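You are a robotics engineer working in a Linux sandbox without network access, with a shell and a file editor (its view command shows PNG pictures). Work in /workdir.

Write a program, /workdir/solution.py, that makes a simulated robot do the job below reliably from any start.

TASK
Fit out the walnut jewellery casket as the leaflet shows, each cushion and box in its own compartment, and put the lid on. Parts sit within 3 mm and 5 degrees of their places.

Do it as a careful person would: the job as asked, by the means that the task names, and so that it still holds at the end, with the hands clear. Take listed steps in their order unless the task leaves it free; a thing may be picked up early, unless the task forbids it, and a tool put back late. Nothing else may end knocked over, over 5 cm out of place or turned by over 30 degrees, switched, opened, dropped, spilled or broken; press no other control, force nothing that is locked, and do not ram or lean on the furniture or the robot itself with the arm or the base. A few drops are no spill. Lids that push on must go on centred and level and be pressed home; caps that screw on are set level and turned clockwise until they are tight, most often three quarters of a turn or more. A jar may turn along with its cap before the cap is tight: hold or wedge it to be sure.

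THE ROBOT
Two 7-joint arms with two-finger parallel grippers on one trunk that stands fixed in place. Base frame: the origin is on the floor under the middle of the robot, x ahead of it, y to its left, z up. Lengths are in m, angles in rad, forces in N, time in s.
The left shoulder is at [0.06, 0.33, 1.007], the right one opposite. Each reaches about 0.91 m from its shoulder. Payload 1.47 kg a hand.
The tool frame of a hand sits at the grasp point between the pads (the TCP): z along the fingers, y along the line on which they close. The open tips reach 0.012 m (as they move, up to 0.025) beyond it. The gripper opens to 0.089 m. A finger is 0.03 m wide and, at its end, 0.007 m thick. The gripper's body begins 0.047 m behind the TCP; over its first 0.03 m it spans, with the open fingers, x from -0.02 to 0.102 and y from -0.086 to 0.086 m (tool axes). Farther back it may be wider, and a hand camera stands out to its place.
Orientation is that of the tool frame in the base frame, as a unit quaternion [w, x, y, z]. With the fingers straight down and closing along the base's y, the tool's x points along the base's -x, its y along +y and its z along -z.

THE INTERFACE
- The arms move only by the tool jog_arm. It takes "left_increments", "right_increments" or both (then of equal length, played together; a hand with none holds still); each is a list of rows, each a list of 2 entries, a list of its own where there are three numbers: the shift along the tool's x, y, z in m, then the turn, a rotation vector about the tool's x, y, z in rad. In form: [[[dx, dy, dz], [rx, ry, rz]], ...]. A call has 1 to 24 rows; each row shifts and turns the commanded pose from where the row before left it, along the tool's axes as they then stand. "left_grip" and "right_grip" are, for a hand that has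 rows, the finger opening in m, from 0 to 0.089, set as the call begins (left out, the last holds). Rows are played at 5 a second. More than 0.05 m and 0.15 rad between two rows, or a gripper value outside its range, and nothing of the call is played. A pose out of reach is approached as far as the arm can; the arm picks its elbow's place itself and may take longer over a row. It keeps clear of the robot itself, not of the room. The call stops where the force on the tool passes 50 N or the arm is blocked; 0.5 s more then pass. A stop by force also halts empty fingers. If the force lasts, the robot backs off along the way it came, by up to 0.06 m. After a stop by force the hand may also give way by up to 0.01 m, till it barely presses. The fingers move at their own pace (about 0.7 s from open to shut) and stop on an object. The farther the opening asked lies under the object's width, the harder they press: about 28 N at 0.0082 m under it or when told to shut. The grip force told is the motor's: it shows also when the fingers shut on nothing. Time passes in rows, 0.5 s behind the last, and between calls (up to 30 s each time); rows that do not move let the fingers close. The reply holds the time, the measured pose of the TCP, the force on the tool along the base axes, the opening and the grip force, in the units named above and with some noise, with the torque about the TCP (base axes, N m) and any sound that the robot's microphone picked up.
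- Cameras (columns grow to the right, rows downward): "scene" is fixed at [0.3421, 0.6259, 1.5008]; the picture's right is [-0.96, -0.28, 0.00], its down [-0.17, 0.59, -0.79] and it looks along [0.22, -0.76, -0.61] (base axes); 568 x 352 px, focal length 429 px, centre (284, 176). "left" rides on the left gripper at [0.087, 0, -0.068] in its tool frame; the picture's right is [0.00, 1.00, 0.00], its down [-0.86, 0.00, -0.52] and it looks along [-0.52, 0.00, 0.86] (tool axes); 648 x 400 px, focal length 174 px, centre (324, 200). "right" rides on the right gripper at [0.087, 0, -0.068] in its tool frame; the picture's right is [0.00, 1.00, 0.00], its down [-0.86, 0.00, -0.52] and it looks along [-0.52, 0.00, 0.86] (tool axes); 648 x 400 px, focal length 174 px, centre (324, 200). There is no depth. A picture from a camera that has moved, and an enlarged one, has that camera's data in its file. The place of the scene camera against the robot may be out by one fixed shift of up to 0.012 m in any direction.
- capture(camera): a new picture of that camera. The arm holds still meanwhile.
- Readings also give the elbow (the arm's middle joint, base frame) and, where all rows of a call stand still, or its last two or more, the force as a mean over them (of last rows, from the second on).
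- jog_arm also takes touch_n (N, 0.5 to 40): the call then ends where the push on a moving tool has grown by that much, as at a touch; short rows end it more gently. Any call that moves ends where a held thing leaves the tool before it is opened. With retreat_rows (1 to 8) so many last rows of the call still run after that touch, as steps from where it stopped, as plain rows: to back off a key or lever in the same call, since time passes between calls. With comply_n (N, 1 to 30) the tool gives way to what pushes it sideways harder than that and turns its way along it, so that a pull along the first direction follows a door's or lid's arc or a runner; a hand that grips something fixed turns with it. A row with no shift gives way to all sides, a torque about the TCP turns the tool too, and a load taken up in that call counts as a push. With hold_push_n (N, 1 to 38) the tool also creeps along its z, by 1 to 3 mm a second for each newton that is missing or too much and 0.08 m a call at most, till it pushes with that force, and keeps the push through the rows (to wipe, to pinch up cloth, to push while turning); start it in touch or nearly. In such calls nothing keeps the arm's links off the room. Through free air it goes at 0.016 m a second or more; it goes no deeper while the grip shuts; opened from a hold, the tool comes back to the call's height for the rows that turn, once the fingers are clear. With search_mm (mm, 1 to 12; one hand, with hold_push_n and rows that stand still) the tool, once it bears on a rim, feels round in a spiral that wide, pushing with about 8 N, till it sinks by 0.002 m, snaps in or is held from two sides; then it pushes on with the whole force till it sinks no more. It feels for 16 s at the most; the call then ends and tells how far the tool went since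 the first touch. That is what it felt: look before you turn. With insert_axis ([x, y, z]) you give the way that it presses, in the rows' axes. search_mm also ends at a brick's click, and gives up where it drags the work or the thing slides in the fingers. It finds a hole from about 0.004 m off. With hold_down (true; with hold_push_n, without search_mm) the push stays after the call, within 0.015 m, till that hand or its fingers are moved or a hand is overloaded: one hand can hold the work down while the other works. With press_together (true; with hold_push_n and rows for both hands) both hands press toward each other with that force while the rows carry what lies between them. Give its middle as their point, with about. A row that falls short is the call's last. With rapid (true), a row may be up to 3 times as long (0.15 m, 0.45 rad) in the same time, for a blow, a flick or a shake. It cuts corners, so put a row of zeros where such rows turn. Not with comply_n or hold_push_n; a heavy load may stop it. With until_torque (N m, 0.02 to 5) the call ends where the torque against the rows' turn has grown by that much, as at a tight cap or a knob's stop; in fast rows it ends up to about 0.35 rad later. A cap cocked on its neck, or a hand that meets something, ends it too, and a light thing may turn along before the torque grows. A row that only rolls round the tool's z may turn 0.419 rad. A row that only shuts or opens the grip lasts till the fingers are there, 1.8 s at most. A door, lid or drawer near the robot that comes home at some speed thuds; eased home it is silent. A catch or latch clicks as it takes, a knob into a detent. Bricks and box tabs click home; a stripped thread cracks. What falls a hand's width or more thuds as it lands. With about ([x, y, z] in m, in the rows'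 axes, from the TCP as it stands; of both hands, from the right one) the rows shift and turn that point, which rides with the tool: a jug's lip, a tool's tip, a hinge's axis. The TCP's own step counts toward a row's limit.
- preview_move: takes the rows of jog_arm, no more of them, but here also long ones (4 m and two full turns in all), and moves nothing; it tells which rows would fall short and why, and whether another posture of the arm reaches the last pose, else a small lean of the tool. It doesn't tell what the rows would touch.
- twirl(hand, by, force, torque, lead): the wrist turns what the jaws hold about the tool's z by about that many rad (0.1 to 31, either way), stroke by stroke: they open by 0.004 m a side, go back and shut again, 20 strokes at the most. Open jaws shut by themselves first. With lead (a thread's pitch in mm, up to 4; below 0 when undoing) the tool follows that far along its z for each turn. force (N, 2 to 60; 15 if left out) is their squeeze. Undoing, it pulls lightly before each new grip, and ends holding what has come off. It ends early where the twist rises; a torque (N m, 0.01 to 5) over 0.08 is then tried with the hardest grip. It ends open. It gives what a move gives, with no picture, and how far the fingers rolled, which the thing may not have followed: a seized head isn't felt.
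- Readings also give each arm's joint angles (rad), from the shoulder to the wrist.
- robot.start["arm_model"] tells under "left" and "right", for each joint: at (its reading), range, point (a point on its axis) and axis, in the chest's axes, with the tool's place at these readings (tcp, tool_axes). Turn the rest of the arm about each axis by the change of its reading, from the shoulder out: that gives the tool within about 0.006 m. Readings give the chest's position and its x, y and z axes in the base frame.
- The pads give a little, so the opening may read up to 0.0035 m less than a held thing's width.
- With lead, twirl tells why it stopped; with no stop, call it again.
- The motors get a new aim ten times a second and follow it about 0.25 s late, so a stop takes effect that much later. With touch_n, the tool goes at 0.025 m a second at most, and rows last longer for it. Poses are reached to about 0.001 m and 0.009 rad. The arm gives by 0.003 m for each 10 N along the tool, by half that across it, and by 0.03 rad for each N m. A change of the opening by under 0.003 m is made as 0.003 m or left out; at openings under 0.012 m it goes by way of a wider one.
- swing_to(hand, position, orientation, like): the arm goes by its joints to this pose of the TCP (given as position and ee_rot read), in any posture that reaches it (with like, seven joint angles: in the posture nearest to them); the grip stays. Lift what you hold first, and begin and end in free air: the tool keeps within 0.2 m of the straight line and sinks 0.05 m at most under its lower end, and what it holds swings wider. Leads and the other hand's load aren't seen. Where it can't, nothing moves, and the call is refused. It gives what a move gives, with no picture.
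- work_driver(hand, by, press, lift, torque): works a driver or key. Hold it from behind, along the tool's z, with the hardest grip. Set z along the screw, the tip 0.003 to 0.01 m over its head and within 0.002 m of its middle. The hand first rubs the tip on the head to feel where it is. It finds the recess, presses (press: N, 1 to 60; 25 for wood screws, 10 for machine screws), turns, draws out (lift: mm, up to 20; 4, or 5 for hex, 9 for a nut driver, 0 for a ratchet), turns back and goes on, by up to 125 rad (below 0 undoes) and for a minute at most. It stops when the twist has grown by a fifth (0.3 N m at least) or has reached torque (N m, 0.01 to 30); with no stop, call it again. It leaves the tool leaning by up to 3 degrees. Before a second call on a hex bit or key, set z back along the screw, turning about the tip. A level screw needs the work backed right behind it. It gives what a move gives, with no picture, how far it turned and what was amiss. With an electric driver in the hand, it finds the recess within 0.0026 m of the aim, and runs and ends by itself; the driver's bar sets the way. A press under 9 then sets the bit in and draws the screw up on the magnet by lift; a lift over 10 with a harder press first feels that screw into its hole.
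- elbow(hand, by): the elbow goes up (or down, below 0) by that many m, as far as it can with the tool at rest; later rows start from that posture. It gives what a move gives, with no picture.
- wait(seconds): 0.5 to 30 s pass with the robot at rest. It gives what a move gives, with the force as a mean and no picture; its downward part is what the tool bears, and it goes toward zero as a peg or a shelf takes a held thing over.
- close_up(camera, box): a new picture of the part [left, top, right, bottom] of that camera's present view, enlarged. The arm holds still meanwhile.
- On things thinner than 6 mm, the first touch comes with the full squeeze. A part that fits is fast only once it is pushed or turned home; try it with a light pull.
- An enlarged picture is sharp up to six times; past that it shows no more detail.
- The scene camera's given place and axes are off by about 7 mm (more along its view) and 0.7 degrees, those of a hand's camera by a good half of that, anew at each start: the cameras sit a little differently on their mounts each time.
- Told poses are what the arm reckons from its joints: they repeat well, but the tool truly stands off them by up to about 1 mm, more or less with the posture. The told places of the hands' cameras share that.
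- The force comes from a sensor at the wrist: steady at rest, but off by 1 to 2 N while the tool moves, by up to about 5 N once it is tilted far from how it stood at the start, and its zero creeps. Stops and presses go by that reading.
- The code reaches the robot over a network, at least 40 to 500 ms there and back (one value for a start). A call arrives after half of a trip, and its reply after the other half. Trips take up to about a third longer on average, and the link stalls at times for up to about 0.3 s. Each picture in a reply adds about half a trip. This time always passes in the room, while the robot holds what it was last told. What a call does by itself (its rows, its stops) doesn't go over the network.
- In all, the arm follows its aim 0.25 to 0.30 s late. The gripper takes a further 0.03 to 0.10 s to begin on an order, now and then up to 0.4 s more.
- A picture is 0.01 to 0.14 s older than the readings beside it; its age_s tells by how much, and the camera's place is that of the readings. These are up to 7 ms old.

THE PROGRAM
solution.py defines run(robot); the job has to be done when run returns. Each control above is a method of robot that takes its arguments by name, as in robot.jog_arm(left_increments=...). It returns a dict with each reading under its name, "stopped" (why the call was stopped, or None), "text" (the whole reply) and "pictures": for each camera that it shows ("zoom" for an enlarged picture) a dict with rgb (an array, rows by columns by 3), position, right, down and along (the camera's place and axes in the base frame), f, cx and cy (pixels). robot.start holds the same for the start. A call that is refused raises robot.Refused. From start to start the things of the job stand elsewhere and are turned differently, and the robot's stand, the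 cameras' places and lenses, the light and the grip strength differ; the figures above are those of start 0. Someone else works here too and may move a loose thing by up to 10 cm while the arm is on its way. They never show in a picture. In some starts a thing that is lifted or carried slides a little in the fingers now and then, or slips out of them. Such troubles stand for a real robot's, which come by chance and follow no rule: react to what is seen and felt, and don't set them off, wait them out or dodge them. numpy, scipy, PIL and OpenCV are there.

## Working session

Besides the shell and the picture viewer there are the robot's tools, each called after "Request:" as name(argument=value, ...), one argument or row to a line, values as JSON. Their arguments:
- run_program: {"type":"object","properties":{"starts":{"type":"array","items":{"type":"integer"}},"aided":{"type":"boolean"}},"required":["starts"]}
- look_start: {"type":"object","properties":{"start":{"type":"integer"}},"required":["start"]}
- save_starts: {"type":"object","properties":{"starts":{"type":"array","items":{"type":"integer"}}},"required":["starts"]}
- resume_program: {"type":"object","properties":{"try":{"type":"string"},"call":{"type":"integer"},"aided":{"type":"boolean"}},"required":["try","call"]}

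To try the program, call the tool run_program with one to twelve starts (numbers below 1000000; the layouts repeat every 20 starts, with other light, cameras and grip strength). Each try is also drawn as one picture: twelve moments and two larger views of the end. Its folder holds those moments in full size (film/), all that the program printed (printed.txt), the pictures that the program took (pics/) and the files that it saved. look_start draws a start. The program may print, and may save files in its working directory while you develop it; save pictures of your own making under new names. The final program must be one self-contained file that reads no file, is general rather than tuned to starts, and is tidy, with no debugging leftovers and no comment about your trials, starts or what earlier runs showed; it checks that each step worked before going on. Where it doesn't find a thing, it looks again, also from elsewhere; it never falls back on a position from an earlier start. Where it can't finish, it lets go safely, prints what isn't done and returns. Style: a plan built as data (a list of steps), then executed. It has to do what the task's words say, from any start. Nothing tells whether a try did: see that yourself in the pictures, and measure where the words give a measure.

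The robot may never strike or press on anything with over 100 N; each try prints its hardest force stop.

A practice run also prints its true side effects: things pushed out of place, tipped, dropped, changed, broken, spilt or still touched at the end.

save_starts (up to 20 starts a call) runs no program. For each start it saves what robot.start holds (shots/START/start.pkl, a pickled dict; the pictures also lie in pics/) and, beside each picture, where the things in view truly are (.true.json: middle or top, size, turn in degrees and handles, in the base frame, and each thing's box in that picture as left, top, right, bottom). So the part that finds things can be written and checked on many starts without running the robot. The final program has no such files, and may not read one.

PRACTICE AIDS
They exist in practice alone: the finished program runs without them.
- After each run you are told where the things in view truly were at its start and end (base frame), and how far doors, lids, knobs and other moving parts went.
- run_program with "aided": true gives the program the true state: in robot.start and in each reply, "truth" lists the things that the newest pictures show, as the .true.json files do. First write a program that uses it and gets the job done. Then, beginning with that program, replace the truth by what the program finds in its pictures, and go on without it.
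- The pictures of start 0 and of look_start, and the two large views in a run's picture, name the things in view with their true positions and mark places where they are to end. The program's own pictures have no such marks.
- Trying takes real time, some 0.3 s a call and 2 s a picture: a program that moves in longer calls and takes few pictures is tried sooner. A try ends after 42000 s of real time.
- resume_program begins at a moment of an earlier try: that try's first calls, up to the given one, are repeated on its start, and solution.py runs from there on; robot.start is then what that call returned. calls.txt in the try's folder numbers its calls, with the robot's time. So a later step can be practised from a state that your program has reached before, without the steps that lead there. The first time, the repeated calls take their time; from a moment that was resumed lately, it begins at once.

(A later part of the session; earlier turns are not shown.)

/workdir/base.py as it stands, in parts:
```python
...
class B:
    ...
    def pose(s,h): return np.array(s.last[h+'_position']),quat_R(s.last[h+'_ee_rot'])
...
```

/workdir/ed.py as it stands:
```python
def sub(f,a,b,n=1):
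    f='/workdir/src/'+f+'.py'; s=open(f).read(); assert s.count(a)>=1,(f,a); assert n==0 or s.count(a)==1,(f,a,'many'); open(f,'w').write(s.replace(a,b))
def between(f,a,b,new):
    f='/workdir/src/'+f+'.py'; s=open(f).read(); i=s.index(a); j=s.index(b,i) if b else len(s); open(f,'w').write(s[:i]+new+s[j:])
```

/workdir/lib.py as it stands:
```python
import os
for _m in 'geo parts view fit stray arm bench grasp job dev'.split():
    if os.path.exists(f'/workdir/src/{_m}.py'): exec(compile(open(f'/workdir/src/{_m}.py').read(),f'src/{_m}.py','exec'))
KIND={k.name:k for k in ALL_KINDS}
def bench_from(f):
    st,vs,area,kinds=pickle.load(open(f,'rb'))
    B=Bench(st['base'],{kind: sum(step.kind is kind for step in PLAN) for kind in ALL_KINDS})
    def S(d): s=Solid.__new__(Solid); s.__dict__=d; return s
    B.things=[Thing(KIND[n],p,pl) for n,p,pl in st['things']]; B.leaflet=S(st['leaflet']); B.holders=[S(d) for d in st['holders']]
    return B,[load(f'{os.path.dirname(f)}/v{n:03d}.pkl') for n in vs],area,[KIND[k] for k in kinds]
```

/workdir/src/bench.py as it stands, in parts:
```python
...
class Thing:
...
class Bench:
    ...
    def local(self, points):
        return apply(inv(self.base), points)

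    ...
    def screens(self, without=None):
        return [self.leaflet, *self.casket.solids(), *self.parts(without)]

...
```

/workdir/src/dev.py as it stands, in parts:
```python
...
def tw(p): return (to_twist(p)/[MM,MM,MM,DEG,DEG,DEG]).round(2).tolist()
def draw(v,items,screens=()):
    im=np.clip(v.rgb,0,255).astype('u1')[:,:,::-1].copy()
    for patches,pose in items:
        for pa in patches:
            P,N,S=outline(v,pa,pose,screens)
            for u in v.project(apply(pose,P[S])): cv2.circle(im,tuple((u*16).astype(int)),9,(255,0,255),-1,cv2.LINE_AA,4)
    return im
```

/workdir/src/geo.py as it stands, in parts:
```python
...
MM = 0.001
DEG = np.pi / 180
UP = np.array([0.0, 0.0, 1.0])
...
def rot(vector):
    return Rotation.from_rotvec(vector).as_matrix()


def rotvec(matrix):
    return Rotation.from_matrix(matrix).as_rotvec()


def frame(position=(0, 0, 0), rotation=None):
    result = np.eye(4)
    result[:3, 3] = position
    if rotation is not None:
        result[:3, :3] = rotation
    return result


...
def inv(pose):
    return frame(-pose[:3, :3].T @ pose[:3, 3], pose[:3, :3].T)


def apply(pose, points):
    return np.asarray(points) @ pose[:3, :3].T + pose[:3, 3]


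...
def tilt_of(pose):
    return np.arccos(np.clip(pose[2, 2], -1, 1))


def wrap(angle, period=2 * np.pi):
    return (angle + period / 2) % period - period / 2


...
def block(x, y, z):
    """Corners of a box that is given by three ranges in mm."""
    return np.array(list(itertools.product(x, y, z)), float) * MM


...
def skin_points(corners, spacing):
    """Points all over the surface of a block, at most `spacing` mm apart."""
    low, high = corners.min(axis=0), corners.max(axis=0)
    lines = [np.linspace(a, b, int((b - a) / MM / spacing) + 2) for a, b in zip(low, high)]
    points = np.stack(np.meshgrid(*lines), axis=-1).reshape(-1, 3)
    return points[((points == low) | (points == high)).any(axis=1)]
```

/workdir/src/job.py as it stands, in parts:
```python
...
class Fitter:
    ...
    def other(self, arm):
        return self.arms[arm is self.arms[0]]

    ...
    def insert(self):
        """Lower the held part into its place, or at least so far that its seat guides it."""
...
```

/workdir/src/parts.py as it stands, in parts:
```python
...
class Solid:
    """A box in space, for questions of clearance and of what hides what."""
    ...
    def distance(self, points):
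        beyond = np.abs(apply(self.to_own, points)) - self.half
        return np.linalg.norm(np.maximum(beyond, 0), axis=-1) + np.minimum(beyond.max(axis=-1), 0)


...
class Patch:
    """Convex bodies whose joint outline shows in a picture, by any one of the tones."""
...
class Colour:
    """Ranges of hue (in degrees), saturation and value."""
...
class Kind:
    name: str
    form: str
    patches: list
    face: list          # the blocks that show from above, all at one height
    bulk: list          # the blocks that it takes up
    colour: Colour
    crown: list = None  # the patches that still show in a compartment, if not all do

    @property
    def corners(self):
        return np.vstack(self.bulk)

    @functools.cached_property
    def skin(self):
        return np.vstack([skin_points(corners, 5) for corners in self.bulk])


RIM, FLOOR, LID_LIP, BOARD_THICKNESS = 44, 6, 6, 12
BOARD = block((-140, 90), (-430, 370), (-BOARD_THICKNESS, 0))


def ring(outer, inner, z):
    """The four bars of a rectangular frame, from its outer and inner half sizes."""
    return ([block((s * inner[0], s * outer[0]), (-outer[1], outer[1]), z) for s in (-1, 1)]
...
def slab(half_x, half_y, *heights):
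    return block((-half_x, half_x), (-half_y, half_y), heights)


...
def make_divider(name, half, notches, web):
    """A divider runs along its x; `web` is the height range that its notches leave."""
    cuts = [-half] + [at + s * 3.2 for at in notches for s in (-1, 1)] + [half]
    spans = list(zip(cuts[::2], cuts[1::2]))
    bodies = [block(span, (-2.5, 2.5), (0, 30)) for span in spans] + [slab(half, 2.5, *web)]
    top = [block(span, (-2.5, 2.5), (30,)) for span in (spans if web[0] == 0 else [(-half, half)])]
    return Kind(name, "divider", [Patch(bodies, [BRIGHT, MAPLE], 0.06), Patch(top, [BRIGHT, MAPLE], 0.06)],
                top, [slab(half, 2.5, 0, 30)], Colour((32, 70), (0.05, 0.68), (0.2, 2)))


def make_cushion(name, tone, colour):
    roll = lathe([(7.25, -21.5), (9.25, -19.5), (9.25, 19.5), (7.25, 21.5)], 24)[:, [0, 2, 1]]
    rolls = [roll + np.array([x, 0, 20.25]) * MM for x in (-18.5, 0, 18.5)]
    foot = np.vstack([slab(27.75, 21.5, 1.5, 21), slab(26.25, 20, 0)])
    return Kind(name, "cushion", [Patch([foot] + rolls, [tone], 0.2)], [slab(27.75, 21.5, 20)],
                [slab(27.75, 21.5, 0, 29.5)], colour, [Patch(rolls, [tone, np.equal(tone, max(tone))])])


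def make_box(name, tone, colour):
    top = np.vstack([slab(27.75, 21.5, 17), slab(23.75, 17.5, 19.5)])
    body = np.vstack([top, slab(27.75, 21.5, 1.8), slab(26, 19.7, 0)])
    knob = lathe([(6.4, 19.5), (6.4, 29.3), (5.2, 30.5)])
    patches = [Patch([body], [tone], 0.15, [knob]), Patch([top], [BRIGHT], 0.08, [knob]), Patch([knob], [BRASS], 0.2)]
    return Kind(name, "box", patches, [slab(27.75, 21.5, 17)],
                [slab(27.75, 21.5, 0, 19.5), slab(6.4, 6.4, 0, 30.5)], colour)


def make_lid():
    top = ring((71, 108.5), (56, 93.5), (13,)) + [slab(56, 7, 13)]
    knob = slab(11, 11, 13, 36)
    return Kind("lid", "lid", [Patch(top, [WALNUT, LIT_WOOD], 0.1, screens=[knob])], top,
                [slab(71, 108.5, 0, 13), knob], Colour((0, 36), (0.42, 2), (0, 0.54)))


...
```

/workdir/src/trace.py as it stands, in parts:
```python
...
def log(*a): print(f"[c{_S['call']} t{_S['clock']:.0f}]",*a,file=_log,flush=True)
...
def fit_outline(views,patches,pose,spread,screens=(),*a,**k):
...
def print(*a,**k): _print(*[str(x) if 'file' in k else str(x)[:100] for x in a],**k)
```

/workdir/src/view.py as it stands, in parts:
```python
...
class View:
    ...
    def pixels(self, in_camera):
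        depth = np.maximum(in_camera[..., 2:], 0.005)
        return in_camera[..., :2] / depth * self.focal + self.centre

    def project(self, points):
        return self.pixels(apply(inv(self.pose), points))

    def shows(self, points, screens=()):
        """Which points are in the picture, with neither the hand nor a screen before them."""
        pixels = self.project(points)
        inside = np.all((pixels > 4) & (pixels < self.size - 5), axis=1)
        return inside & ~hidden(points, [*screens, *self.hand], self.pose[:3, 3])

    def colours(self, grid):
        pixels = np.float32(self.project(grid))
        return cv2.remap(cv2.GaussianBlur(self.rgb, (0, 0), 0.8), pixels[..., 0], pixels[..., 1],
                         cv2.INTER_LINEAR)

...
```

View /workdir/v/a.png

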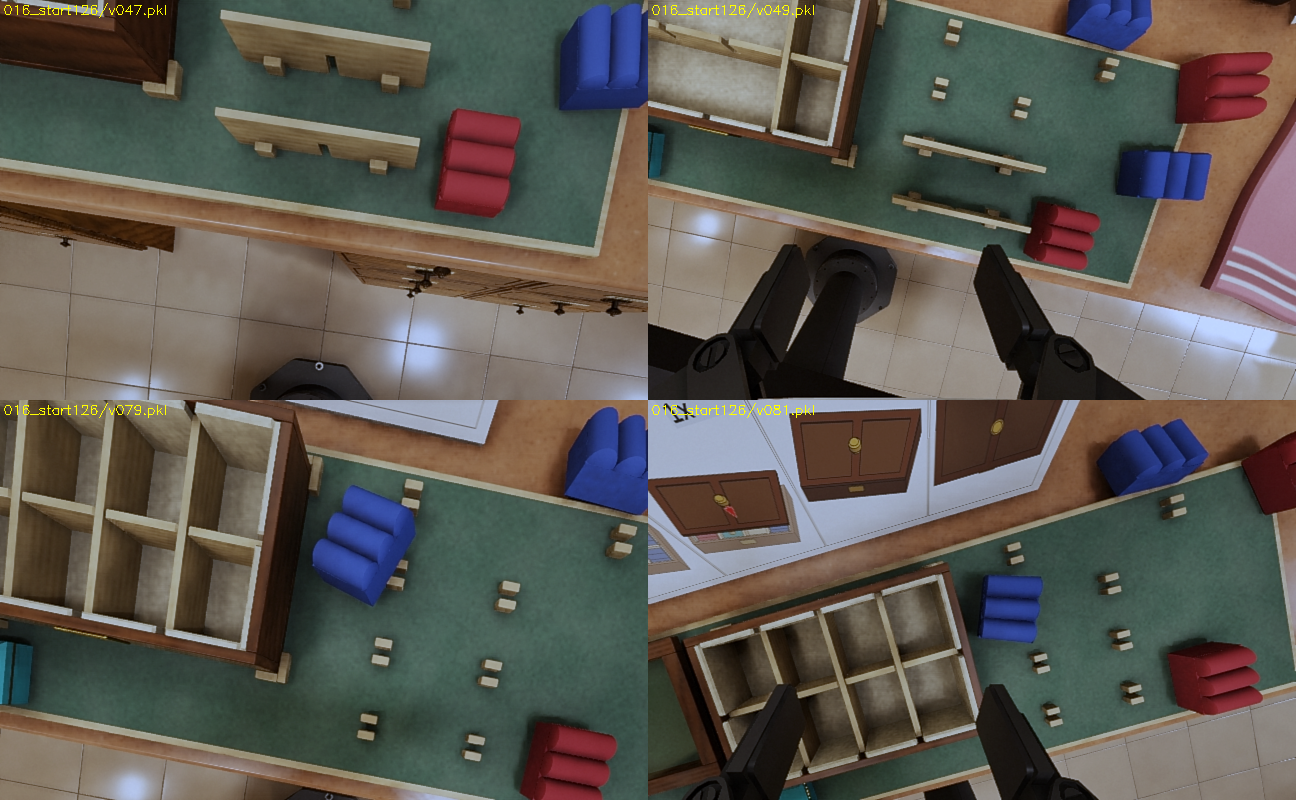

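```bash
cd /workdir && cat > src/stray.py <<'P'
# --------------------------------------------------------------------------
# Finding a part that has fallen, and so may lie in any way
# --------------------------------------------------------------------------

VOXEL = 3 * MM
BEARINGS = 16


def edge_distances(view, patch):
    """For each bearing of an outward normal, how many pixels it is to the nearest such edge."""
    tones = np.log(cv2.GaussianBlur(view.rgb, (0, 0), 1.0) + 20) @ np.float32(patch.tones).T
    edges = np.zeros((BEARINGS, *tones.shape[:2]), bool)
    for tone in tones.transpose(2, 0, 1):
        down, right = np.gradient(-tone * 1000 / patch.contrast)
        ridge = cv2.Canny(np.int16(right), np.int16(down), 300, 500, L2gradient=True) > 0
        bearing = np.arctan2(down, right) * BEARINGS / (2 * np.pi)
        edges |= ridge & (np.abs(wrap(bearing - np.arange(BEARINGS)[:, None, None], BEARINGS)) < 1)
    return np.array([cv2.distanceTransform(np.uint8(~layer), cv2.DIST_L2, 3) for layer in edges])


class Hunt:
    """Tries very many poses of a part, taken as a plain block, against several pictures."""

    def __init__(self, views, kind, base, space, screens, ground):
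        self.views, self.base = views, base
        self.random = np.random.default_rng(0)
        self.middle, self.half = kind.bulk[0].mean(axis=0), np.ptp(kind.bulk[0], axis=0) / 2
        self.core = np.float32(kind.core - self.middle)
        self.low = space.min(axis=0)
        lines = [np.arange(low, high, VOXEL) for low, high in zip(self.low, space.max(axis=0))]
        grid = apply(base, np.stack(np.meshgrid(*lines, indexing="ij"), axis=-1))
        self.sight = np.array([[view.shows(layer.reshape(-1, 3), screens) for layer in grid]
                               for view in views]).reshape(-1, *grid.shape[:3])
        likeness = np.array([kind.colour.likeness(view.colours(grid.reshape(len(grid), -1, 3)))
                             for view in views]).reshape(self.sight.shape)
        self.hull = ((likeness * self.sight).sum(axis=0) + 0.1) / (self.sight.sum(axis=0) + 0.2)
        for solid in screens + ground:
            self.hull[solid.distance(grid) < -0.5 * MM] = -0.5
        self.edges = [edge_distances(view, kind.patches[0]) for view in views]

    def _cells(self, points):
        cells = np.int32((points - np.float32(self.low)) / VOXEL + 0.5)
        return np.ravel_multi_index(np.moveaxis(cells, -1, 0), self.hull.shape, mode="clip")

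    def colour_score(self, places, turns):
        return self.hull.take(self._cells(self.core @ turns.swapaxes(1, 2) + places[:, None])).mean(axis=1)

    def edge_score(self, places, turns, blur):
        """The share of the block's outline that has an edge within about `blur` pixels."""
        axes = np.eye(3, dtype=np.float32)
        run, first, second = np.array([(axes[i], a * axes[i - 1], b * axes[i - 2])
                                       for i in range(3) for a in (-1, 1) for b in (-1, 1)]).swapaxes(0, 1)
        counts = np.clip(run @ self.half / (7 * MM), 1, 7).astype(int)
        owner = np.repeat(np.arange(12), counts)
        shares = np.concatenate([(2 * np.arange(count) + 1) / count - 1 for count in counts])
        own = np.float32(((first + second)[owner] + run[owner] * shares[:, None]) * self.half)
        points = own @ turns.swapaxes(1, 2) + places[:, None]
        cells = self._cells(points)
        found = tried = 0
        for view, sight, edges in zip(self.views, self.sight, self.edges):
            camera = np.float32(inv(self.base) @ view.pose)
            eye = (camera[:3, 3] - places)[:, None] @ turns
            ray = eye - np.float32((first + second) * self.half)
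            rim = (ray * first).sum(axis=2) * (ray * second).sum(axis=2) < 0
            normal = np.cross(ray, run)
            normal = normal * (normal * (first + second)).sum(axis=2, keepdims=True)
            normal = normal @ turns.swapaxes(1, 2) @ camera[:3, :3]
            bearing = np.int32(np.rint(np.arctan2(normal[..., 1], normal[..., 0]) * BEARINGS / (2 * np.pi)))
            column, row = np.moveaxis(np.int32(view.pixels((points - camera[:3, 3]) @ camera[:3, :3]) + 0.5), -1, 0)
            away = edges.take(np.ravel_multi_index((bearing[:, owner] % BEARINGS, row, column), edges.shape, "clip"))
            counted = rim[:, owner] & sight.take(cells)
            found = found + (counted / (1 + (away / blur) ** 2)).sum(axis=1)
            tried = tried + counted.sum(axis=1)
        return found / (tried + 8)

    def throw(self, count):
        """Random poses where the colour fits; most are nearly square to the table, as resting things are."""
        spots = np.argwhere(self.hull > 0.6) * VOXEL + self.low
        sides = Rotation.create_group("O")
        tilts = self.random.normal(size=(count, 3)) * self.random.choice([0.03, 0.15, 0.5], (count, 1))
        turns = (Rotation.from_rotvec(self.random.uniform(0, 2 * np.pi, (count, 1)) * UP)
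                 * Rotation.from_rotvec(tilts) * sides[self.random.integers(len(sides), size=count)]).as_matrix()
        inner = self.random.choice(self.core, count)[:, :, None]
        return np.float32(self.random.choice(spots, count) - (turns @ inner)[:, :, 0]), np.float32(turns)

    def likeliest(self, count):
        """Sift random poses, then let ever fewer of them climb in ever smaller steps."""
        def best(places, turns, scores, number):
            order = np.argsort(-scores)[:number]
            return places[order], turns[order], scores[order]

        def score(places, turns, blur):
            return self.colour_score(places, turns) + 2 * self.edge_score(places, turns, blur)

        if (self.hull > 0.6).sum() < 30:
            return []
        batches = []
        for _ in range(20):
            places, turns = self.throw(40000)
            places, turns, _ = best(places, turns, self.colour_score(places, turns), 4000)
            batches.append(best(places, turns, score(places, turns, 8), 100))
        places, turns, scores = map(np.concatenate, zip(*batches))
        levers = np.hypot(np.roll(self.half, 1), np.roll(self.half, 2))
        for blur, stride, number in ((7, 3, 1000), (5, 2.5, 500), (4, 2, 300), (3, 1.5, 200), (2, 1, 200)):
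            scores = score(places, turns, blur)
            for _ in range(20):
                steps = self.random.standard_t(2, (2, len(places), 3)) * self.random.integers(2, size=(2, len(places), 3))
                steps *= stride * MM
                trial = (np.float32(places + (turns @ steps[0][:, :, None])[:, :, 0]),
                         np.float32(turns @ rot(steps[1] / levers)))
                fresh = score(*trial, blur)
                better = fresh > scores
                places[better], turns[better], scores[better] = trial[0][better], trial[1][better], fresh[better]
            places, turns, scores = best(places, turns, scores, number)
        poses = []
        for place, turn in zip(places, turns):
            if all(np.linalg.norm(place - other[:3, 3]) > 6 * MM for other in poses):
                poses.append(frame(place, rot(rotvec(turn))))
        return [self.base @ pose for pose in poses[:count]]
P
python - <<'P'
import sys; sys.path.insert(0,'/workdir')
from ed import *
sub('parts','''        return np.vstack([skin_points(corners, 5) for corners in self.bulk])
''','''        return np.vstack([skin_points(corners, 5) for corners in self.bulk])

    @functools.cached_property
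    def core(self):
        """Points spread evenly through the body under the face."""
        shares = 0.1 + 0.8 * (np.arange(1, 25)[:, None] * (0.8192, 0.6710, 0.5497) % 1)
        return np.array([face.max(axis=0) * share + face.min(axis=0) * (1, 1, 0) * (1 - share)
                         for face, share in zip(itertools.cycle(self.face), shares)])
''')
P
cat > t12.py <<'P'
from lib import *
import glob,sys,time
FLIP=frame((0,0,0),rot([np.pi,0,0]))
def hunt(B,views,kind,near):
    x,y,_=B.local(near)/MM
    space=block((x-150,x+150),(y-150,y+150),(-16,90))
    ground=[Solid(c,B.base) for c in (BOARD,block((-250,600),(-900,900),(-60,-12)))]
    t=time.time(); H=Hunt(views,kind,B.base,space,B.screens(),ground); t1=time.time()
    P=H.likeliest(4); t2=time.time(); out=[]
    for p in P:
        for f in (np.eye(4),FLIP):
            fit=fit_outline(views,kind.patches,p@f@frame(-H.middle),(6,6,6,10,10,10),B.screens(),(6,4,2.5,1.5,1,.7),p)
            l=np.float32(inv(B.base)@fit.pose@frame(H.middle))
            out.append((fit,H.colour_score(l[None,:3,3],l[None,:3,:3])[0],H.edge_score(l[None,:3,3],l[None,:3,:3],2)[0]))
    return out,(t1-t,t2-t1,time.time()-t2)
for run in sys.argv[1:]:
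    extra=[]
    for f in sorted(glob.glob(f'runs/{run}/lost*.pkl')):
        B,views,pose,(kind,)=bench_from(f)
        B.things=[t for t in B.things if not np.allclose(t.pose,pose)]+extra
        out,T=hunt(B,views,kind,Thing(kind,pose).middle)
        print(f[5:],kind.name,np.round(T).astype(int),' '.join(f'{o[0].quality:.2f}/{o[1]:.1f}/{o[2]:.2f}' for o in out[:6]))
        if not out: continue
        best=max(out,key=lambda o:o[0].quality+o[1]*.5+o[2])[0]
        print('     ',np.round(tw(inv(B.base)@best.pose)).astype(int),'tilt',round(tilt_of(best.pose)/DEG),f'q{best.quality:.2f} s{best.seen:.2f}',flush=True)
        if run.startswith('015'): extra.append(Thing(kind,best.pose))
        ims=[]
        for v in (views[0],views[2]):
            im=draw(v,[(kind.patches,best.pose)],B.screens()); u=v.project(Thing(kind,best.pose).corners); c=(u.min(0)+u.max(0))/2; r=max(np.ptp(u,axis=0).max()*.65,60)
            ims.append(cv2.warpAffine(im,np.array([[1,0,r-c[0]],[0,1,r-c[1]]])*108/r,(216,216),flags=cv2.INTER_AREA))
        im=np.hstack(ims); cv2.putText(im,run[-3:]+f[-7:-4]+f' q{best.quality:.2f}',(3,14),0,.45,(0,255,255),1); cv2.imwrite(f'v/h_{run}_{f[-7:-4]}.png',im)
P
export OMP_NUM_THREADS=1 OPENBLAS_NUM_THREADS=1; rm -f v/h_*; (python t12.py 015_start104 015_start105 016_start126 016_start123 012_start10 > /tmp/a.txt 2>&1 &  python t12.py 015_start107 015_start111 015_start112 013_start108 015_start109 > /tmp/b.txt 2>&1; wait); cat /tmp/a.txt /tmp/b.txt
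```

```text
015_start104/lost081.pkl blue cushion [2 4 0] 0.68/1.0/0.64 0.73/1.0/0.67
      [  14 -151    0   -1   -2   -5] tilt 2 q0.73 s1.00
015_start104/lost089.pkl blue cushion [2 4 0] 0.60/0.9/0.63 0.38/0.9/0.39 0.45/1.0/0.44 0.36/0.9/0.57 0.59/1.0/0.36 0.54/0.9/0.29
      [ -33  -76   33    1 -180   -1] tilt 179 q0.60 s0.47
015_start104/lost097.pkl red cushion [2 4 0] 0.54/1.0/0.60 0.85/1.0/0.52
      [-16 -73  36   0   0   0] tilt 0 q0.85 s1.00
015_start104/lost108.pkl teal box [1 4 0] 0.57/0.8/0.65 0.90/0.8/0.62
      [-68  66  44   0   0 174] tilt 0 q0.90 s1.00
015_start104/lost116.pkl yellow box [2 4 0] 0.57/0.9/0.67 0.35/0.9/0.60 0.60/0.9/0.68 0.22/0.7/0.44
      [  30  -25    5   -4    1 -179] tilt 3 q0.60 s0.73
015_start104/lost124.pkl white box [2 4 0] 0.58/0.9/0.72 0.82/0.9/0.70
      [  23   41   36    1   -1 -170] tilt 1 q0.82 s1.00
015_start104/lost132.pkl lid [2 5 1] 0.28/0.9/0.55 0.87/0.9/0.76 0.36/0.8/0.56 0.30/0.8/0.50 0.36/0.9/0.49 0.37/0.9/0.45
      [  4  77  50 -11   0   2] tilt 11 q0.87 s0.92
015_start105/lost037.pkl short divider [2 4 1] 0.40/1.0/0.82 0.77/1.0/0.81 0.89/1.0/0.82 0.80/1.0/0.82 0.48/1.0/0.72 0.39/1.0/0.68
      [  13 -220    0    0    0   90] tilt 1 q0.89 s1.00
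015_start105/lost045.pkl short divider [2 4 0] 0.74/1.0/0.81 0.67/1.0/0.81 0.58/1.0/0.61 0.48/1.0/0.61 0.46/0.8/0.68 0.23/0.8/0.69
      [ -49 -139   27   -7   77 -102] tilt 66 q0.74 s1.00
015_start105/lost053.pkl blue cushion [2 4 0] 0.35/1.0/0.45 0.53/1.0/0.53
      [ -66 -338   26    0   32    0] tilt 32 q0.53 s1.00
015_start105/lost061.pkl yellow box [1 4 0] 0.65/0.9/0.72 0.90/0.9/0.73
      [-88 136   0   0  -1  40] tilt 1 q0.90 s1.00
015_start105/lost069.pkl lid [2 5 1] 0.37/0.9/0.58 0.76/0.8/0.86 0.76/0.8/0.86 0.49/0.8/0.57 0.45/0.7/0.60 0.51/0.7/0.57
      [ 12 250   0   0   0   0] tilt 0 q0.76 s0.96
016_start126/lost047.pkl short divider [2 4 0] 0.35/1.0/0.82 0.81/0.9/0.82 0.81/1.0/0.82 0.37/0.9/0.82 0.40/1.0/0.59 0.38/0.9/0.63
      [ -97 -222    0    0   -1  -90] tilt 1 q0.81 s1.00
016_start126/lost079.pkl blue cushion [2 4 0] 0.58/1.0/0.60 0.72/1.0/0.67
      [  18 -159    5  -16    3  -20] tilt 16 q0.72 s1.00
016_start123/lost127.pkl yellow box [1 3 0] 0.85/0.9/0.73 0.51/0.9/0.74
      [-120  164    0    1    0 -108] tilt 1 q0.85 s1.00
012_start10/lost203.pkl lid [1 4 1] 0.51/0.9/0.45 0.79/0.9/0.83 0.80/0.8/0.25 0.80/0.9/0.83 0.56/0.8/0.39 0.79/0.9/0.82
      [-70 209   0   0   1  88] tilt 1 q0.82 s0.97
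015_start107/lost025.pkl long divider [2 4 1] 0.76/1.0/0.76 0.87/1.0/0.76 0.82/0.7/0.68 0.78/0.6/0.67 0.46/1.0/0.64 0.48/1.0/0.63
      [  0 -11  25  -8  -9 -89] tilt 11 q0.87 s0.98
015_start107/lost033.pkl short divider [2 4 0] 0.77/0.9/0.83 0.75/0.9/0.82 0.33/0.9/0.80 0.82/1.0/0.79 0.58/0.8/0.64 0.50/0.8/0.61
      [ -41 -220   -1    0    0  -90] tilt 0 q0.82 s1.00
015_start107/lost041.pkl short divider [2 4 0] 0.80/0.9/0.80 0.75/1.0/0.81 0.44/1.0/0.71 0.33/1.0/0.67 0.76/0.9/0.73 0.72/0.9/0.73
      [ -99 -207   14   87  -87  -56] tilt 115 q0.80 s1.00
015_start107/lost049.pkl blue cushion [2 4 0] 0.64/1.0/0.63 0.67/0.9/0.62
      [ -80 -272   32 -166   49    1] tilt 173 q0.64 s0.98
015_start107/lost057.pkl yellow box [1 4 0] 0.63/0.9/0.53 0.38/0.9/0.57 0.38/0.9/0.53 0.63/0.8/0.53
      [ 20 -22   6   0  -1  14] tilt 1 q0.63 s0.85
015_start107/lost065.pkl lid [2 5 1] 0.90/0.9/0.86 0.44/0.8/0.53 0.58/0.8/0.39 0.90/0.9/0.86 0.35/0.7/0.56 0.48/0.7/0.50
      [   9  249    0    0    0 -180] tilt 0 q0.90 s0.97
015_start111/lost025.pkl long divider [2 4 1] 0.62/1.0/0.83 0.56/0.9/0.82 0.36/1.0/0.74 0.42/1.0/0.73 0.43/0.9/0.62 0.39/0.9/0.62
      [  65 -256   29  127  127    1] tilt 179 q0.62 s1.00
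015_start111/lost033.pkl short divider [2 4 0] 0.90/0.9/0.84 0.78/0.9/0.82 0.81/0.9/0.81 0.71/0.9/0.80 0.49/0.9/0.70 0.52/0.9/0.69
      [ -87 -207    5   -4    3   83] tilt 5 q0.90 s1.00
015_start111/lost041.pkl short divider [2 4 0] 0.75/1.0/0.79 0.71/1.0/0.80 0.54/1.0/0.70 0.58/1.0/0.72 0.00/1.0/0.56 0.48/1.0/0.42
      [  14 -157   25   68  -70 -108] tilt 80 q0.75 s1.00
015_start111/lost049.pkl blue cushion [1 4 0] 0.66/0.9/0.54 0.70/1.0/0.44
      [ -31  -74   32    3 -178    1] tilt 177 q0.66 s0.92
015_start111/lost057.pkl yellow box [1 4 0] 0.55/0.9/0.76 0.85/0.9/0.73
      [-123  172    0   -1   -1   87] tilt 1 q0.85 s1.00
015_start111/lost065.pkl lid [2 5 1] 0.41/0.6/0.63 0.71/0.6/0.86 0.69/0.6/0.86 0.39/0.7/0.56 0.62/0.6/0.62 0.38/0.5/0.49
      [ 0  0 38  0  0  0] tilt 0 q0.71 s0.94
013_start108/lost108.pkl red cushion [1 4 0] 0.90/1.0/0.60 0.62/1.0/0.60
      [  67 -338   10    5  -22  151] tilt 17 q0.90 s1.00
015_start109/lost349.pkl blue cushion [1 4 0] 0.88/1.0/0.50 0.51/1.0/0.53
      [ 38 -99  44   2   0 172] tilt 1 q0.88 s1.00
015_start109/lost357.pkl blue cushion [1 4 0] 0.89/1.0/0.58 0.51/1.0/0.53
      [ -16  -31   35 -178   18    0] tilt 179 q0.89 s1.00
015_start109/lost365.pkl red cushion [1 4 0] 0.08/0.7/0.32 0.33/-0.0/0.25 0.11/0.6/0.30 0.29/-0.1/0.29 0.17/0.9/0.24 0.21/0.8/0.27
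      [  16  -93   65   97   -2 -127] tilt 73 q0.21 s1.00
src/stray.py:72: RuntimeWarning: overflow encountered in square
  found = found + (counted / (1 + (away / blur) ** 2)).sum(axis=1)
015_start109/lost373.pkl red cushion [1 4 0] 0.54/1.0/0.55 0.83/1.0/0.55
      [ -54  -70   42  -27   -1 -177] tilt 17 q0.83 s1.00
015_start109/lost381.pkl teal box [1 3 0] 0.62/0.9/0.64 0.37/0.9/0.66
      [ -63   83   44    0    0 -128] tilt 0 q0.62 s1.00
015_start109/lost389.pkl yellow box [1 3 0] 0.60/0.9/0.57 0.66/0.8/0.56
      [ 23 -17  24   4  45  -9] tilt 45 q0.66 s1.00
015_start109/lost397.pkl white box [1 4 0] 0.69/0.9/0.79 0.92/0.9/0.75 0.45/0.9/0.61 0.91/0.8/0.75
      [ -26  158   14    0    0 -148] tilt 0 q0.92 s1.00
015_start109/lost405.pkl lid [2 5 0] 0.64/0.7/0.66 0.27/0.7/0.45 0.00/0.6/0.60 0.42/0.5/0.58 0.00/0.6/0.62 0.00/0.6/0.62
      [ 5 50 48 -4  0 -1] tilt 4 q0.64 s0.85
```

```bash
cd /workdir && cat > mh.py <<'P'
import cv2,glob,numpy as np,sys
ims=[cv2.imread(f) for f in (sys.argv[1:] or sorted(glob.glob('v/h_*')))]
while len(ims)%4: ims.append(ims[0]*0)
cv2.imwrite('v/a.png',np.vstack([np.hstack(ims[i:i+4]) for i in range(0,len(ims),4)]))
P
python mh.py v/h_015_start104_{089,116,132}.png v/h_015_start105_{045,053}.png v/h_015_start107_0{25,41,49,57}.png v/h_015_start111_0{25,41,49}.png v/h_015_start109_3{57,65,81,89}.png
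```

```text
(no output)
```

View /workdir/v/a.png

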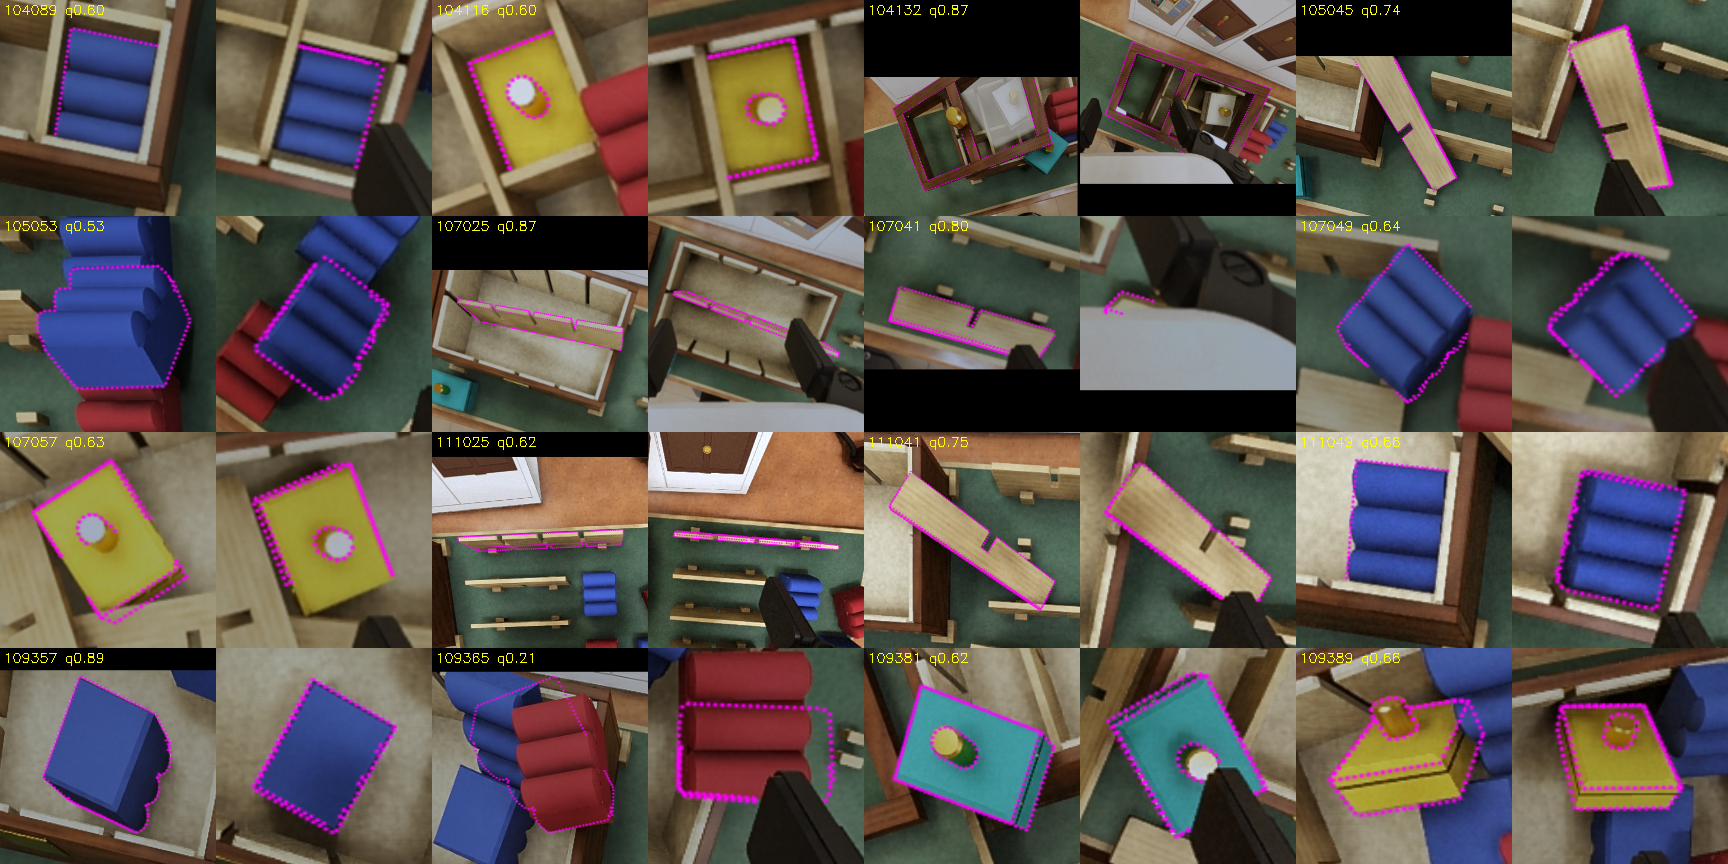

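```bash
cd /workdir && cat > /tmp/e2.py <<'P'
import sys; sys.path.insert(0,'/workdir')
from ed import *
sub('parts','''    crown: list = None  #''','''    marks: list = None  # where a groove, a notch or a knob tells its top from its foot
    crown: list = None  #''')
sub('parts','''Colour((32, 70), (0.05, 0.68), (0.2, 2)))''','''Colour((32, 70), (0.05, 0.68), (0.2, 2)),
                [(x, 0, 15 + (depth if web[0] == 0 else -depth)) for x in notches for depth in (4, 8)])''')
sub('parts','''colour, [Patch(rolls, [tone, np.equal(tone, max(tone))])])''','''colour, list(itertools.product((-9.25, 9.25), (-10, 10), (25,))),
                [Patch(rolls, [tone, np.equal(tone, max(tone))])])''')
sub('parts','slab(6.4, 6.4, 0, 30.5)], colour)','slab(6.4, 6.4, 0, 30.5)], colour, [(-6, 0, 22), (6, 0, 22)])')
sub('parts','(0.42, 2), (0, 0.54)))','(0.42, 2), (0, 0.54)), [(-11, 0, 30), (11, 0, 30)])')
sub('stray','''    return np.array([cv2.distanceTransform(np.uint8(~layer), cv2.DIST_L2, 3) for layer in edges])''','''    return np.minimum([cv2.distanceTransform(np.uint8(~layer), cv2.DIST_L2, 3) for layer in edges], 100)''')
open('/workdir/src/stray.py','a').write('''

def mark_score(views, kind, pose, screens):
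    """Above 0 if a part's marks show where they should at this pose, below 0 if it is plain there."""
    lines = apply(pose, (np.array(kind.marks)[:, None] + np.outer(np.arange(-6, 7), (1, 0, 0))) * MM)
    total = 0
    for view in views:
        if kind.form == "divider" or (inv(pose) @ view.pose)[2, 3] > 0.07:
            contrast = np.ptp(np.log(view.colours(lines) + 20), axis=1).max(axis=1)
            shown = view.shows(lines[:, 0], screens) & view.shows(lines[:, -1], screens)
            total += np.mean(shown * (np.minimum(contrast, 0.5) - 0.15))
    return total / len(views)


def find_stray(views, kind, base, space, screens, ground):
    """The pose of a part somewhere in `space` of the frame `base`, or None."""
    hunt, options = Hunt(views, kind, base, space, screens, ground), []
    for rough, roll in itertools.product(hunt.likeliest(4), (0, np.pi)):
        pose = rough @ frame(rotation=rot([roll, 0, 0])) @ frame(-hunt.middle)
        fit = fit_outline(views, kind.patches, pose, (6, 6, 6, 10, 10, 10), screens, (6, 4, 2.5, 1.5, 1, 0.7), rough)
        local = np.float32([inv(base) @ fit.pose @ frame(hunt.middle)])
        colour = hunt.colour_score(local[:, :3, 3], local[:, :3, :3])[0]
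        edges = hunt.edge_score(local[:, :3, 3], local[:, :3, :3], 2)[0]
        marks = mark_score(views, kind, fit.pose, screens)
        if fit.quality > 0.45 and colour > 0.45 and edges > (0.6 if kind.form in ("divider", "lid") else 0.3):
            options.append((fit.quality + colour + edges + 2 * marks, fit.pose))
    return max(options, key=lambda option: option[0])[1] if options else None
''')
P
python /tmp/e2.py; cat > t12.py <<'P'
from lib import *
import lib,glob,sys,time
ms=lib.mark_score; L=[]
def spy(*a):
    r=ms(*a); l=sys._getframe(1).f_locals; L.append((l['fit'].quality,l['colour'],l['edges'],r,tilt_of(l['fit'].pose)/DEG)); return r
lib.mark_score=spy
def hunt(B,views,kind,near):
    x,y,_=B.local(near)/MM; L.clear()
    space=block((x-150,x+150),(y-150,y+150),(-16,110))
    ground=[Solid(c,B.base) for c in (BOARD,block((-250,600),(-900,900),(-60,-12)))]
    p=find_stray(views,kind,B.base,space,B.screens(),ground)
    i=int(np.argmax([q+c+e+2*m for q,c,e,m,_ in L])) if L else None
    return p,'' if i is None else ' | '.join('q%.2f c%.1f e%.2f m%.2f t%d'%L[j] for j in (i,i^1))
for run in sys.argv[1:]:
    extra=[]
    for f in sorted(glob.glob(f'runs/{run}/lost*.pkl')):
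        B,views,pose,(kind,)=bench_from(f)
        B.things=[t for t in B.things if not np.allclose(t.pose,pose)]+extra
        p,s=hunt(B,views,kind,Thing(kind,pose).middle)
        print(f[14:-4],kind.name[:9],s,'NONE' if p is None else '',end=' ')
        if p is None: print(); continue
        pickle.dump((p,[(t.kind.name,t.pose) for t in extra]),open(f.replace('lost','found'),'wb'))
        if run.startswith('015'): extra.append(Thing(kind,p))
        B.things.append(Thing(kind,p)); p2,s=hunt(B,views,kind,Thing(kind,pose).middle); print('  2nd:',s[:23],'' if p2 is None else 'FALSE',flush=True)
P
export OMP_NUM_THREADS=1 OPENBLAS_NUM_THREADS=1; (python t12.py 015_start104 015_start105 016_start126 016_start123 012_start10 013_start108 > /tmp/a.txt 2>&1 &  python t12.py 015_start107 015_start111 015_start109 > /tmp/b.txt 2>&1; wait); cat /tmp/a.txt /tmp/b.txt
```

```text
104/lost081 blue cush q0.72 c1.0 e0.66 m0.35 t2 | q0.68 c1.0 e0.64 m0.00 t177    2nd: q0.00 c0.6 e0.23 m0.09  
104/lost089 blue cush q0.60 c0.9 e0.41 m0.35 t1 | q0.53 c1.0 e0.34 m0.00 t165    2nd: q0.18 c0.7 e0.33 m0.33  
104/lost097 red cushi q0.85 c1.0 e0.45 m0.33 t0 | q0.60 c1.0 e0.60 m0.00 t177    2nd: q0.04 c0.8 e0.26 m0.18  
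104/lost108 teal box q0.90 c0.8 e0.62 m0.35 t0 | q0.57 c0.8 e0.65 m0.00 t179    2nd: q0.16 c0.7 e0.26 m0.17  
104/lost116 yellow bo q0.60 c0.9 e0.69 m0.34 t2 | q0.40 c0.9 e0.59 m0.00 t167    2nd: q0.40 c0.7 e0.37 m0.00  
104/lost124 white box q0.82 c0.9 e0.70 m0.33 t0 | q0.58 c0.9 e0.72 m0.00 t179    2nd: q0.30 c1.0 e0.47 m0.00  
104/lost132 lid q0.87 c0.9 e0.76 m0.26 t10 | q0.34 c0.8 e0.51 m0.00 t165    2nd: q0.30 c0.5 e0.48 m0.03  
105/lost037 short div q0.78 c1.0 e0.81 m0.08 t0 | q0.40 c1.0 e0.82 m-0.06 t179    2nd: q0.76 c1.0 e0.79 m-0.00 FALSE
105/lost045 short div q0.73 c1.0 e0.81 m0.35 t65 | q0.68 c1.0 e0.81 m-0.09 t114    2nd: q0.49 c1.0 e0.68 m0.18  FALSE
105/lost053 blue cush q0.54 c1.0 e0.53 m0.20 t32 | q0.36 c1.0 e0.44 m0.00 t148    2nd: q0.28 c0.8 e0.26 m0.09  
105/lost061 yellow bo q0.90 c0.9 e0.73 m0.32 t0 | q0.65 c0.9 e0.72 m0.00 t177    2nd: q0.89 c-0.5 e0.67 m0.00 
105/lost069 lid q0.76 c0.8 e0.86 m0.35 t0 | q0.32 c0.9 e0.60 m0.00 t173    2nd: q0.36 c0.3 e0.59 m0.35  
126/lost047 short div q0.81 c1.0 e0.82 m0.09 t0 | q0.36 c0.9 e0.82 m-0.06 t179    2nd: q0.69 c0.7 e0.60 m0.17  FALSE
126/lost079 blue cush q0.72 c1.0 e0.67 m0.35 t16 | q0.59 c1.0 e0.60 m0.00 t164    2nd: q0.12 c0.9 e0.25 m0.00  
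123/lost127 yellow bo q0.85 c0.9 e0.73 m0.32 t0 | q0.51 c0.9 e0.74 m0.00 t178    2nd: q0.30 c0.6 e0.34 m0.00  
10/lost203 lid q0.83 c0.9 e0.83 m0.35 t0 | q0.60 c0.8 e0.28 m0.00 t179    2nd: q0.99 c0.7 e0.34 m0.00  
108/lost108 red cushi q0.90 c1.0 e0.60 m0.31 t16 | q0.61 c1.0 e0.61 m0.00 t164    2nd: q0.95 c-0.5 e0.55 m0.00 
107/lost025 long divi q0.87 c1.0 e0.76 m0.20 t11 | q0.76 c1.0 e0.76 m-0.01 t168    2nd: q0.78 c0.9 e0.66 m-0.03 FALSE
107/lost033 short div q0.80 c0.9 e0.82 m0.35 t115 | q0.77 c0.9 e0.83 m-0.12 t66    2nd: q0.82 c0.9 e0.79 m0.12  FALSE
107/lost041 short div q0.93 c1.0 e0.74 m-0.02 t0 | q0.81 c1.0 e0.74 m-0.07 t179    2nd: q0.52 c1.0 e0.71 m0.09  FALSE
107/lost049 blue cush q0.67 c1.0 e0.61 m0.32 t8 | q0.65 c1.0 e0.63 m0.00 t172    2nd: q0.22 c0.7 e0.37 m0.00  
107/lost057 yellow bo q0.63 c0.9 e0.53 m0.21 t0 | q0.39 c0.9 e0.57 m0.00 t176    2nd: q0.13 c0.7 e0.22 m0.04  
107/lost065 lid q0.90 c0.9 e0.86 m0.35 t0 | q0.58 c0.8 e0.39 m0.00 t177    2nd: q0.00 c0.9 e0.44 m0.00  
111/lost025 long divi q0.56 c0.9 e0.82 m0.32 t0 | q0.62 c0.9 e0.83 m0.19 t179    2nd: q0.38 c0.4 e0.65 m0.17  
111/lost033 short div q0.84 c0.9 e0.81 m0.18 t0 | q0.71 c0.9 e0.80 m-0.07 t179    2nd: q0.90 c1.0 e0.84 m0.10  FALSE
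111/lost041 short div q0.84 c1.0 e0.81 m0.35 t79 | q0.74 c1.0 e0.82 m-0.09 t100    2nd: q0.50 c0.8 e0.55 m-0.04 
111/lost049 blue cush q0.70 c1.0 e0.44 m0.35 t3 | q0.66 c0.9 e0.54 m0.00 t177    2nd: q0.00 c0.8 e0.24 m0.26  
111/lost057 yellow bo q0.85 c0.9 e0.73 m0.32 t0 | q0.55 c0.9 e0.76 m0.00 t179    2nd: q0.14 c0.8 e0.28 m-0.03 
111/lost065 lid q0.71 c0.6 e0.86 m0.35 t0 | q0.39 c0.4 e0.75 m0.00 t179    2nd: q0.31 c0.7 e0.41 m0.00  
109/lost349 blue cush q0.88 c1.0 e0.49 m0.35 t1 | q0.50 c1.0 e0.52 m0.00 t177    2nd: q0.08 c0.8 e0.23 m0.00  
109/lost357 blue cush q0.87 c1.0 e0.58 m0.00 t179 | q0.50 c1.0 e0.52 m-0.11 t1    2nd: q0.18 c0.7 e0.27 m0.00  
109/lost365 red cushi q0.19 c0.8 e0.27 m0.15 t73 | q0.15 c0.9 e0.25 m0.00 t107 NONE 
109/lost373 red cushi q0.82 c1.0 e0.52 m0.23 t17 | q0.53 c1.0 e0.55 m0.00 t164    2nd: q0.30 c0.9 e0.31 m0.00  
109/lost381 teal box q0.62 c0.9 e0.64 m0.29 t0 | q0.37 c0.9 e0.66 m0.00 t179    2nd: q0.25 c0.1 e0.29 m0.31  
109/lost389 yellow bo q0.66 c0.8 e0.56 m0.24 t45 | q0.60 c0.9 e0.57 m0.00 t135    2nd: q0.08 c0.5 e0.20 m0.19  
109/lost397 white box q0.92 c0.8 e0.75 m0.35 t0 | q0.69 c0.9 e0.79 m0.00 t178    2nd: q0.22 c1.0 e0.38 m0.00  
109/lost405 lid q0.64 c0.7 e0.66 m0.35 t3 | q0.33 c0.7 e0.44 m0.00 t174    2nd: q0.57 c0.5 e0.58 m0.00  
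```

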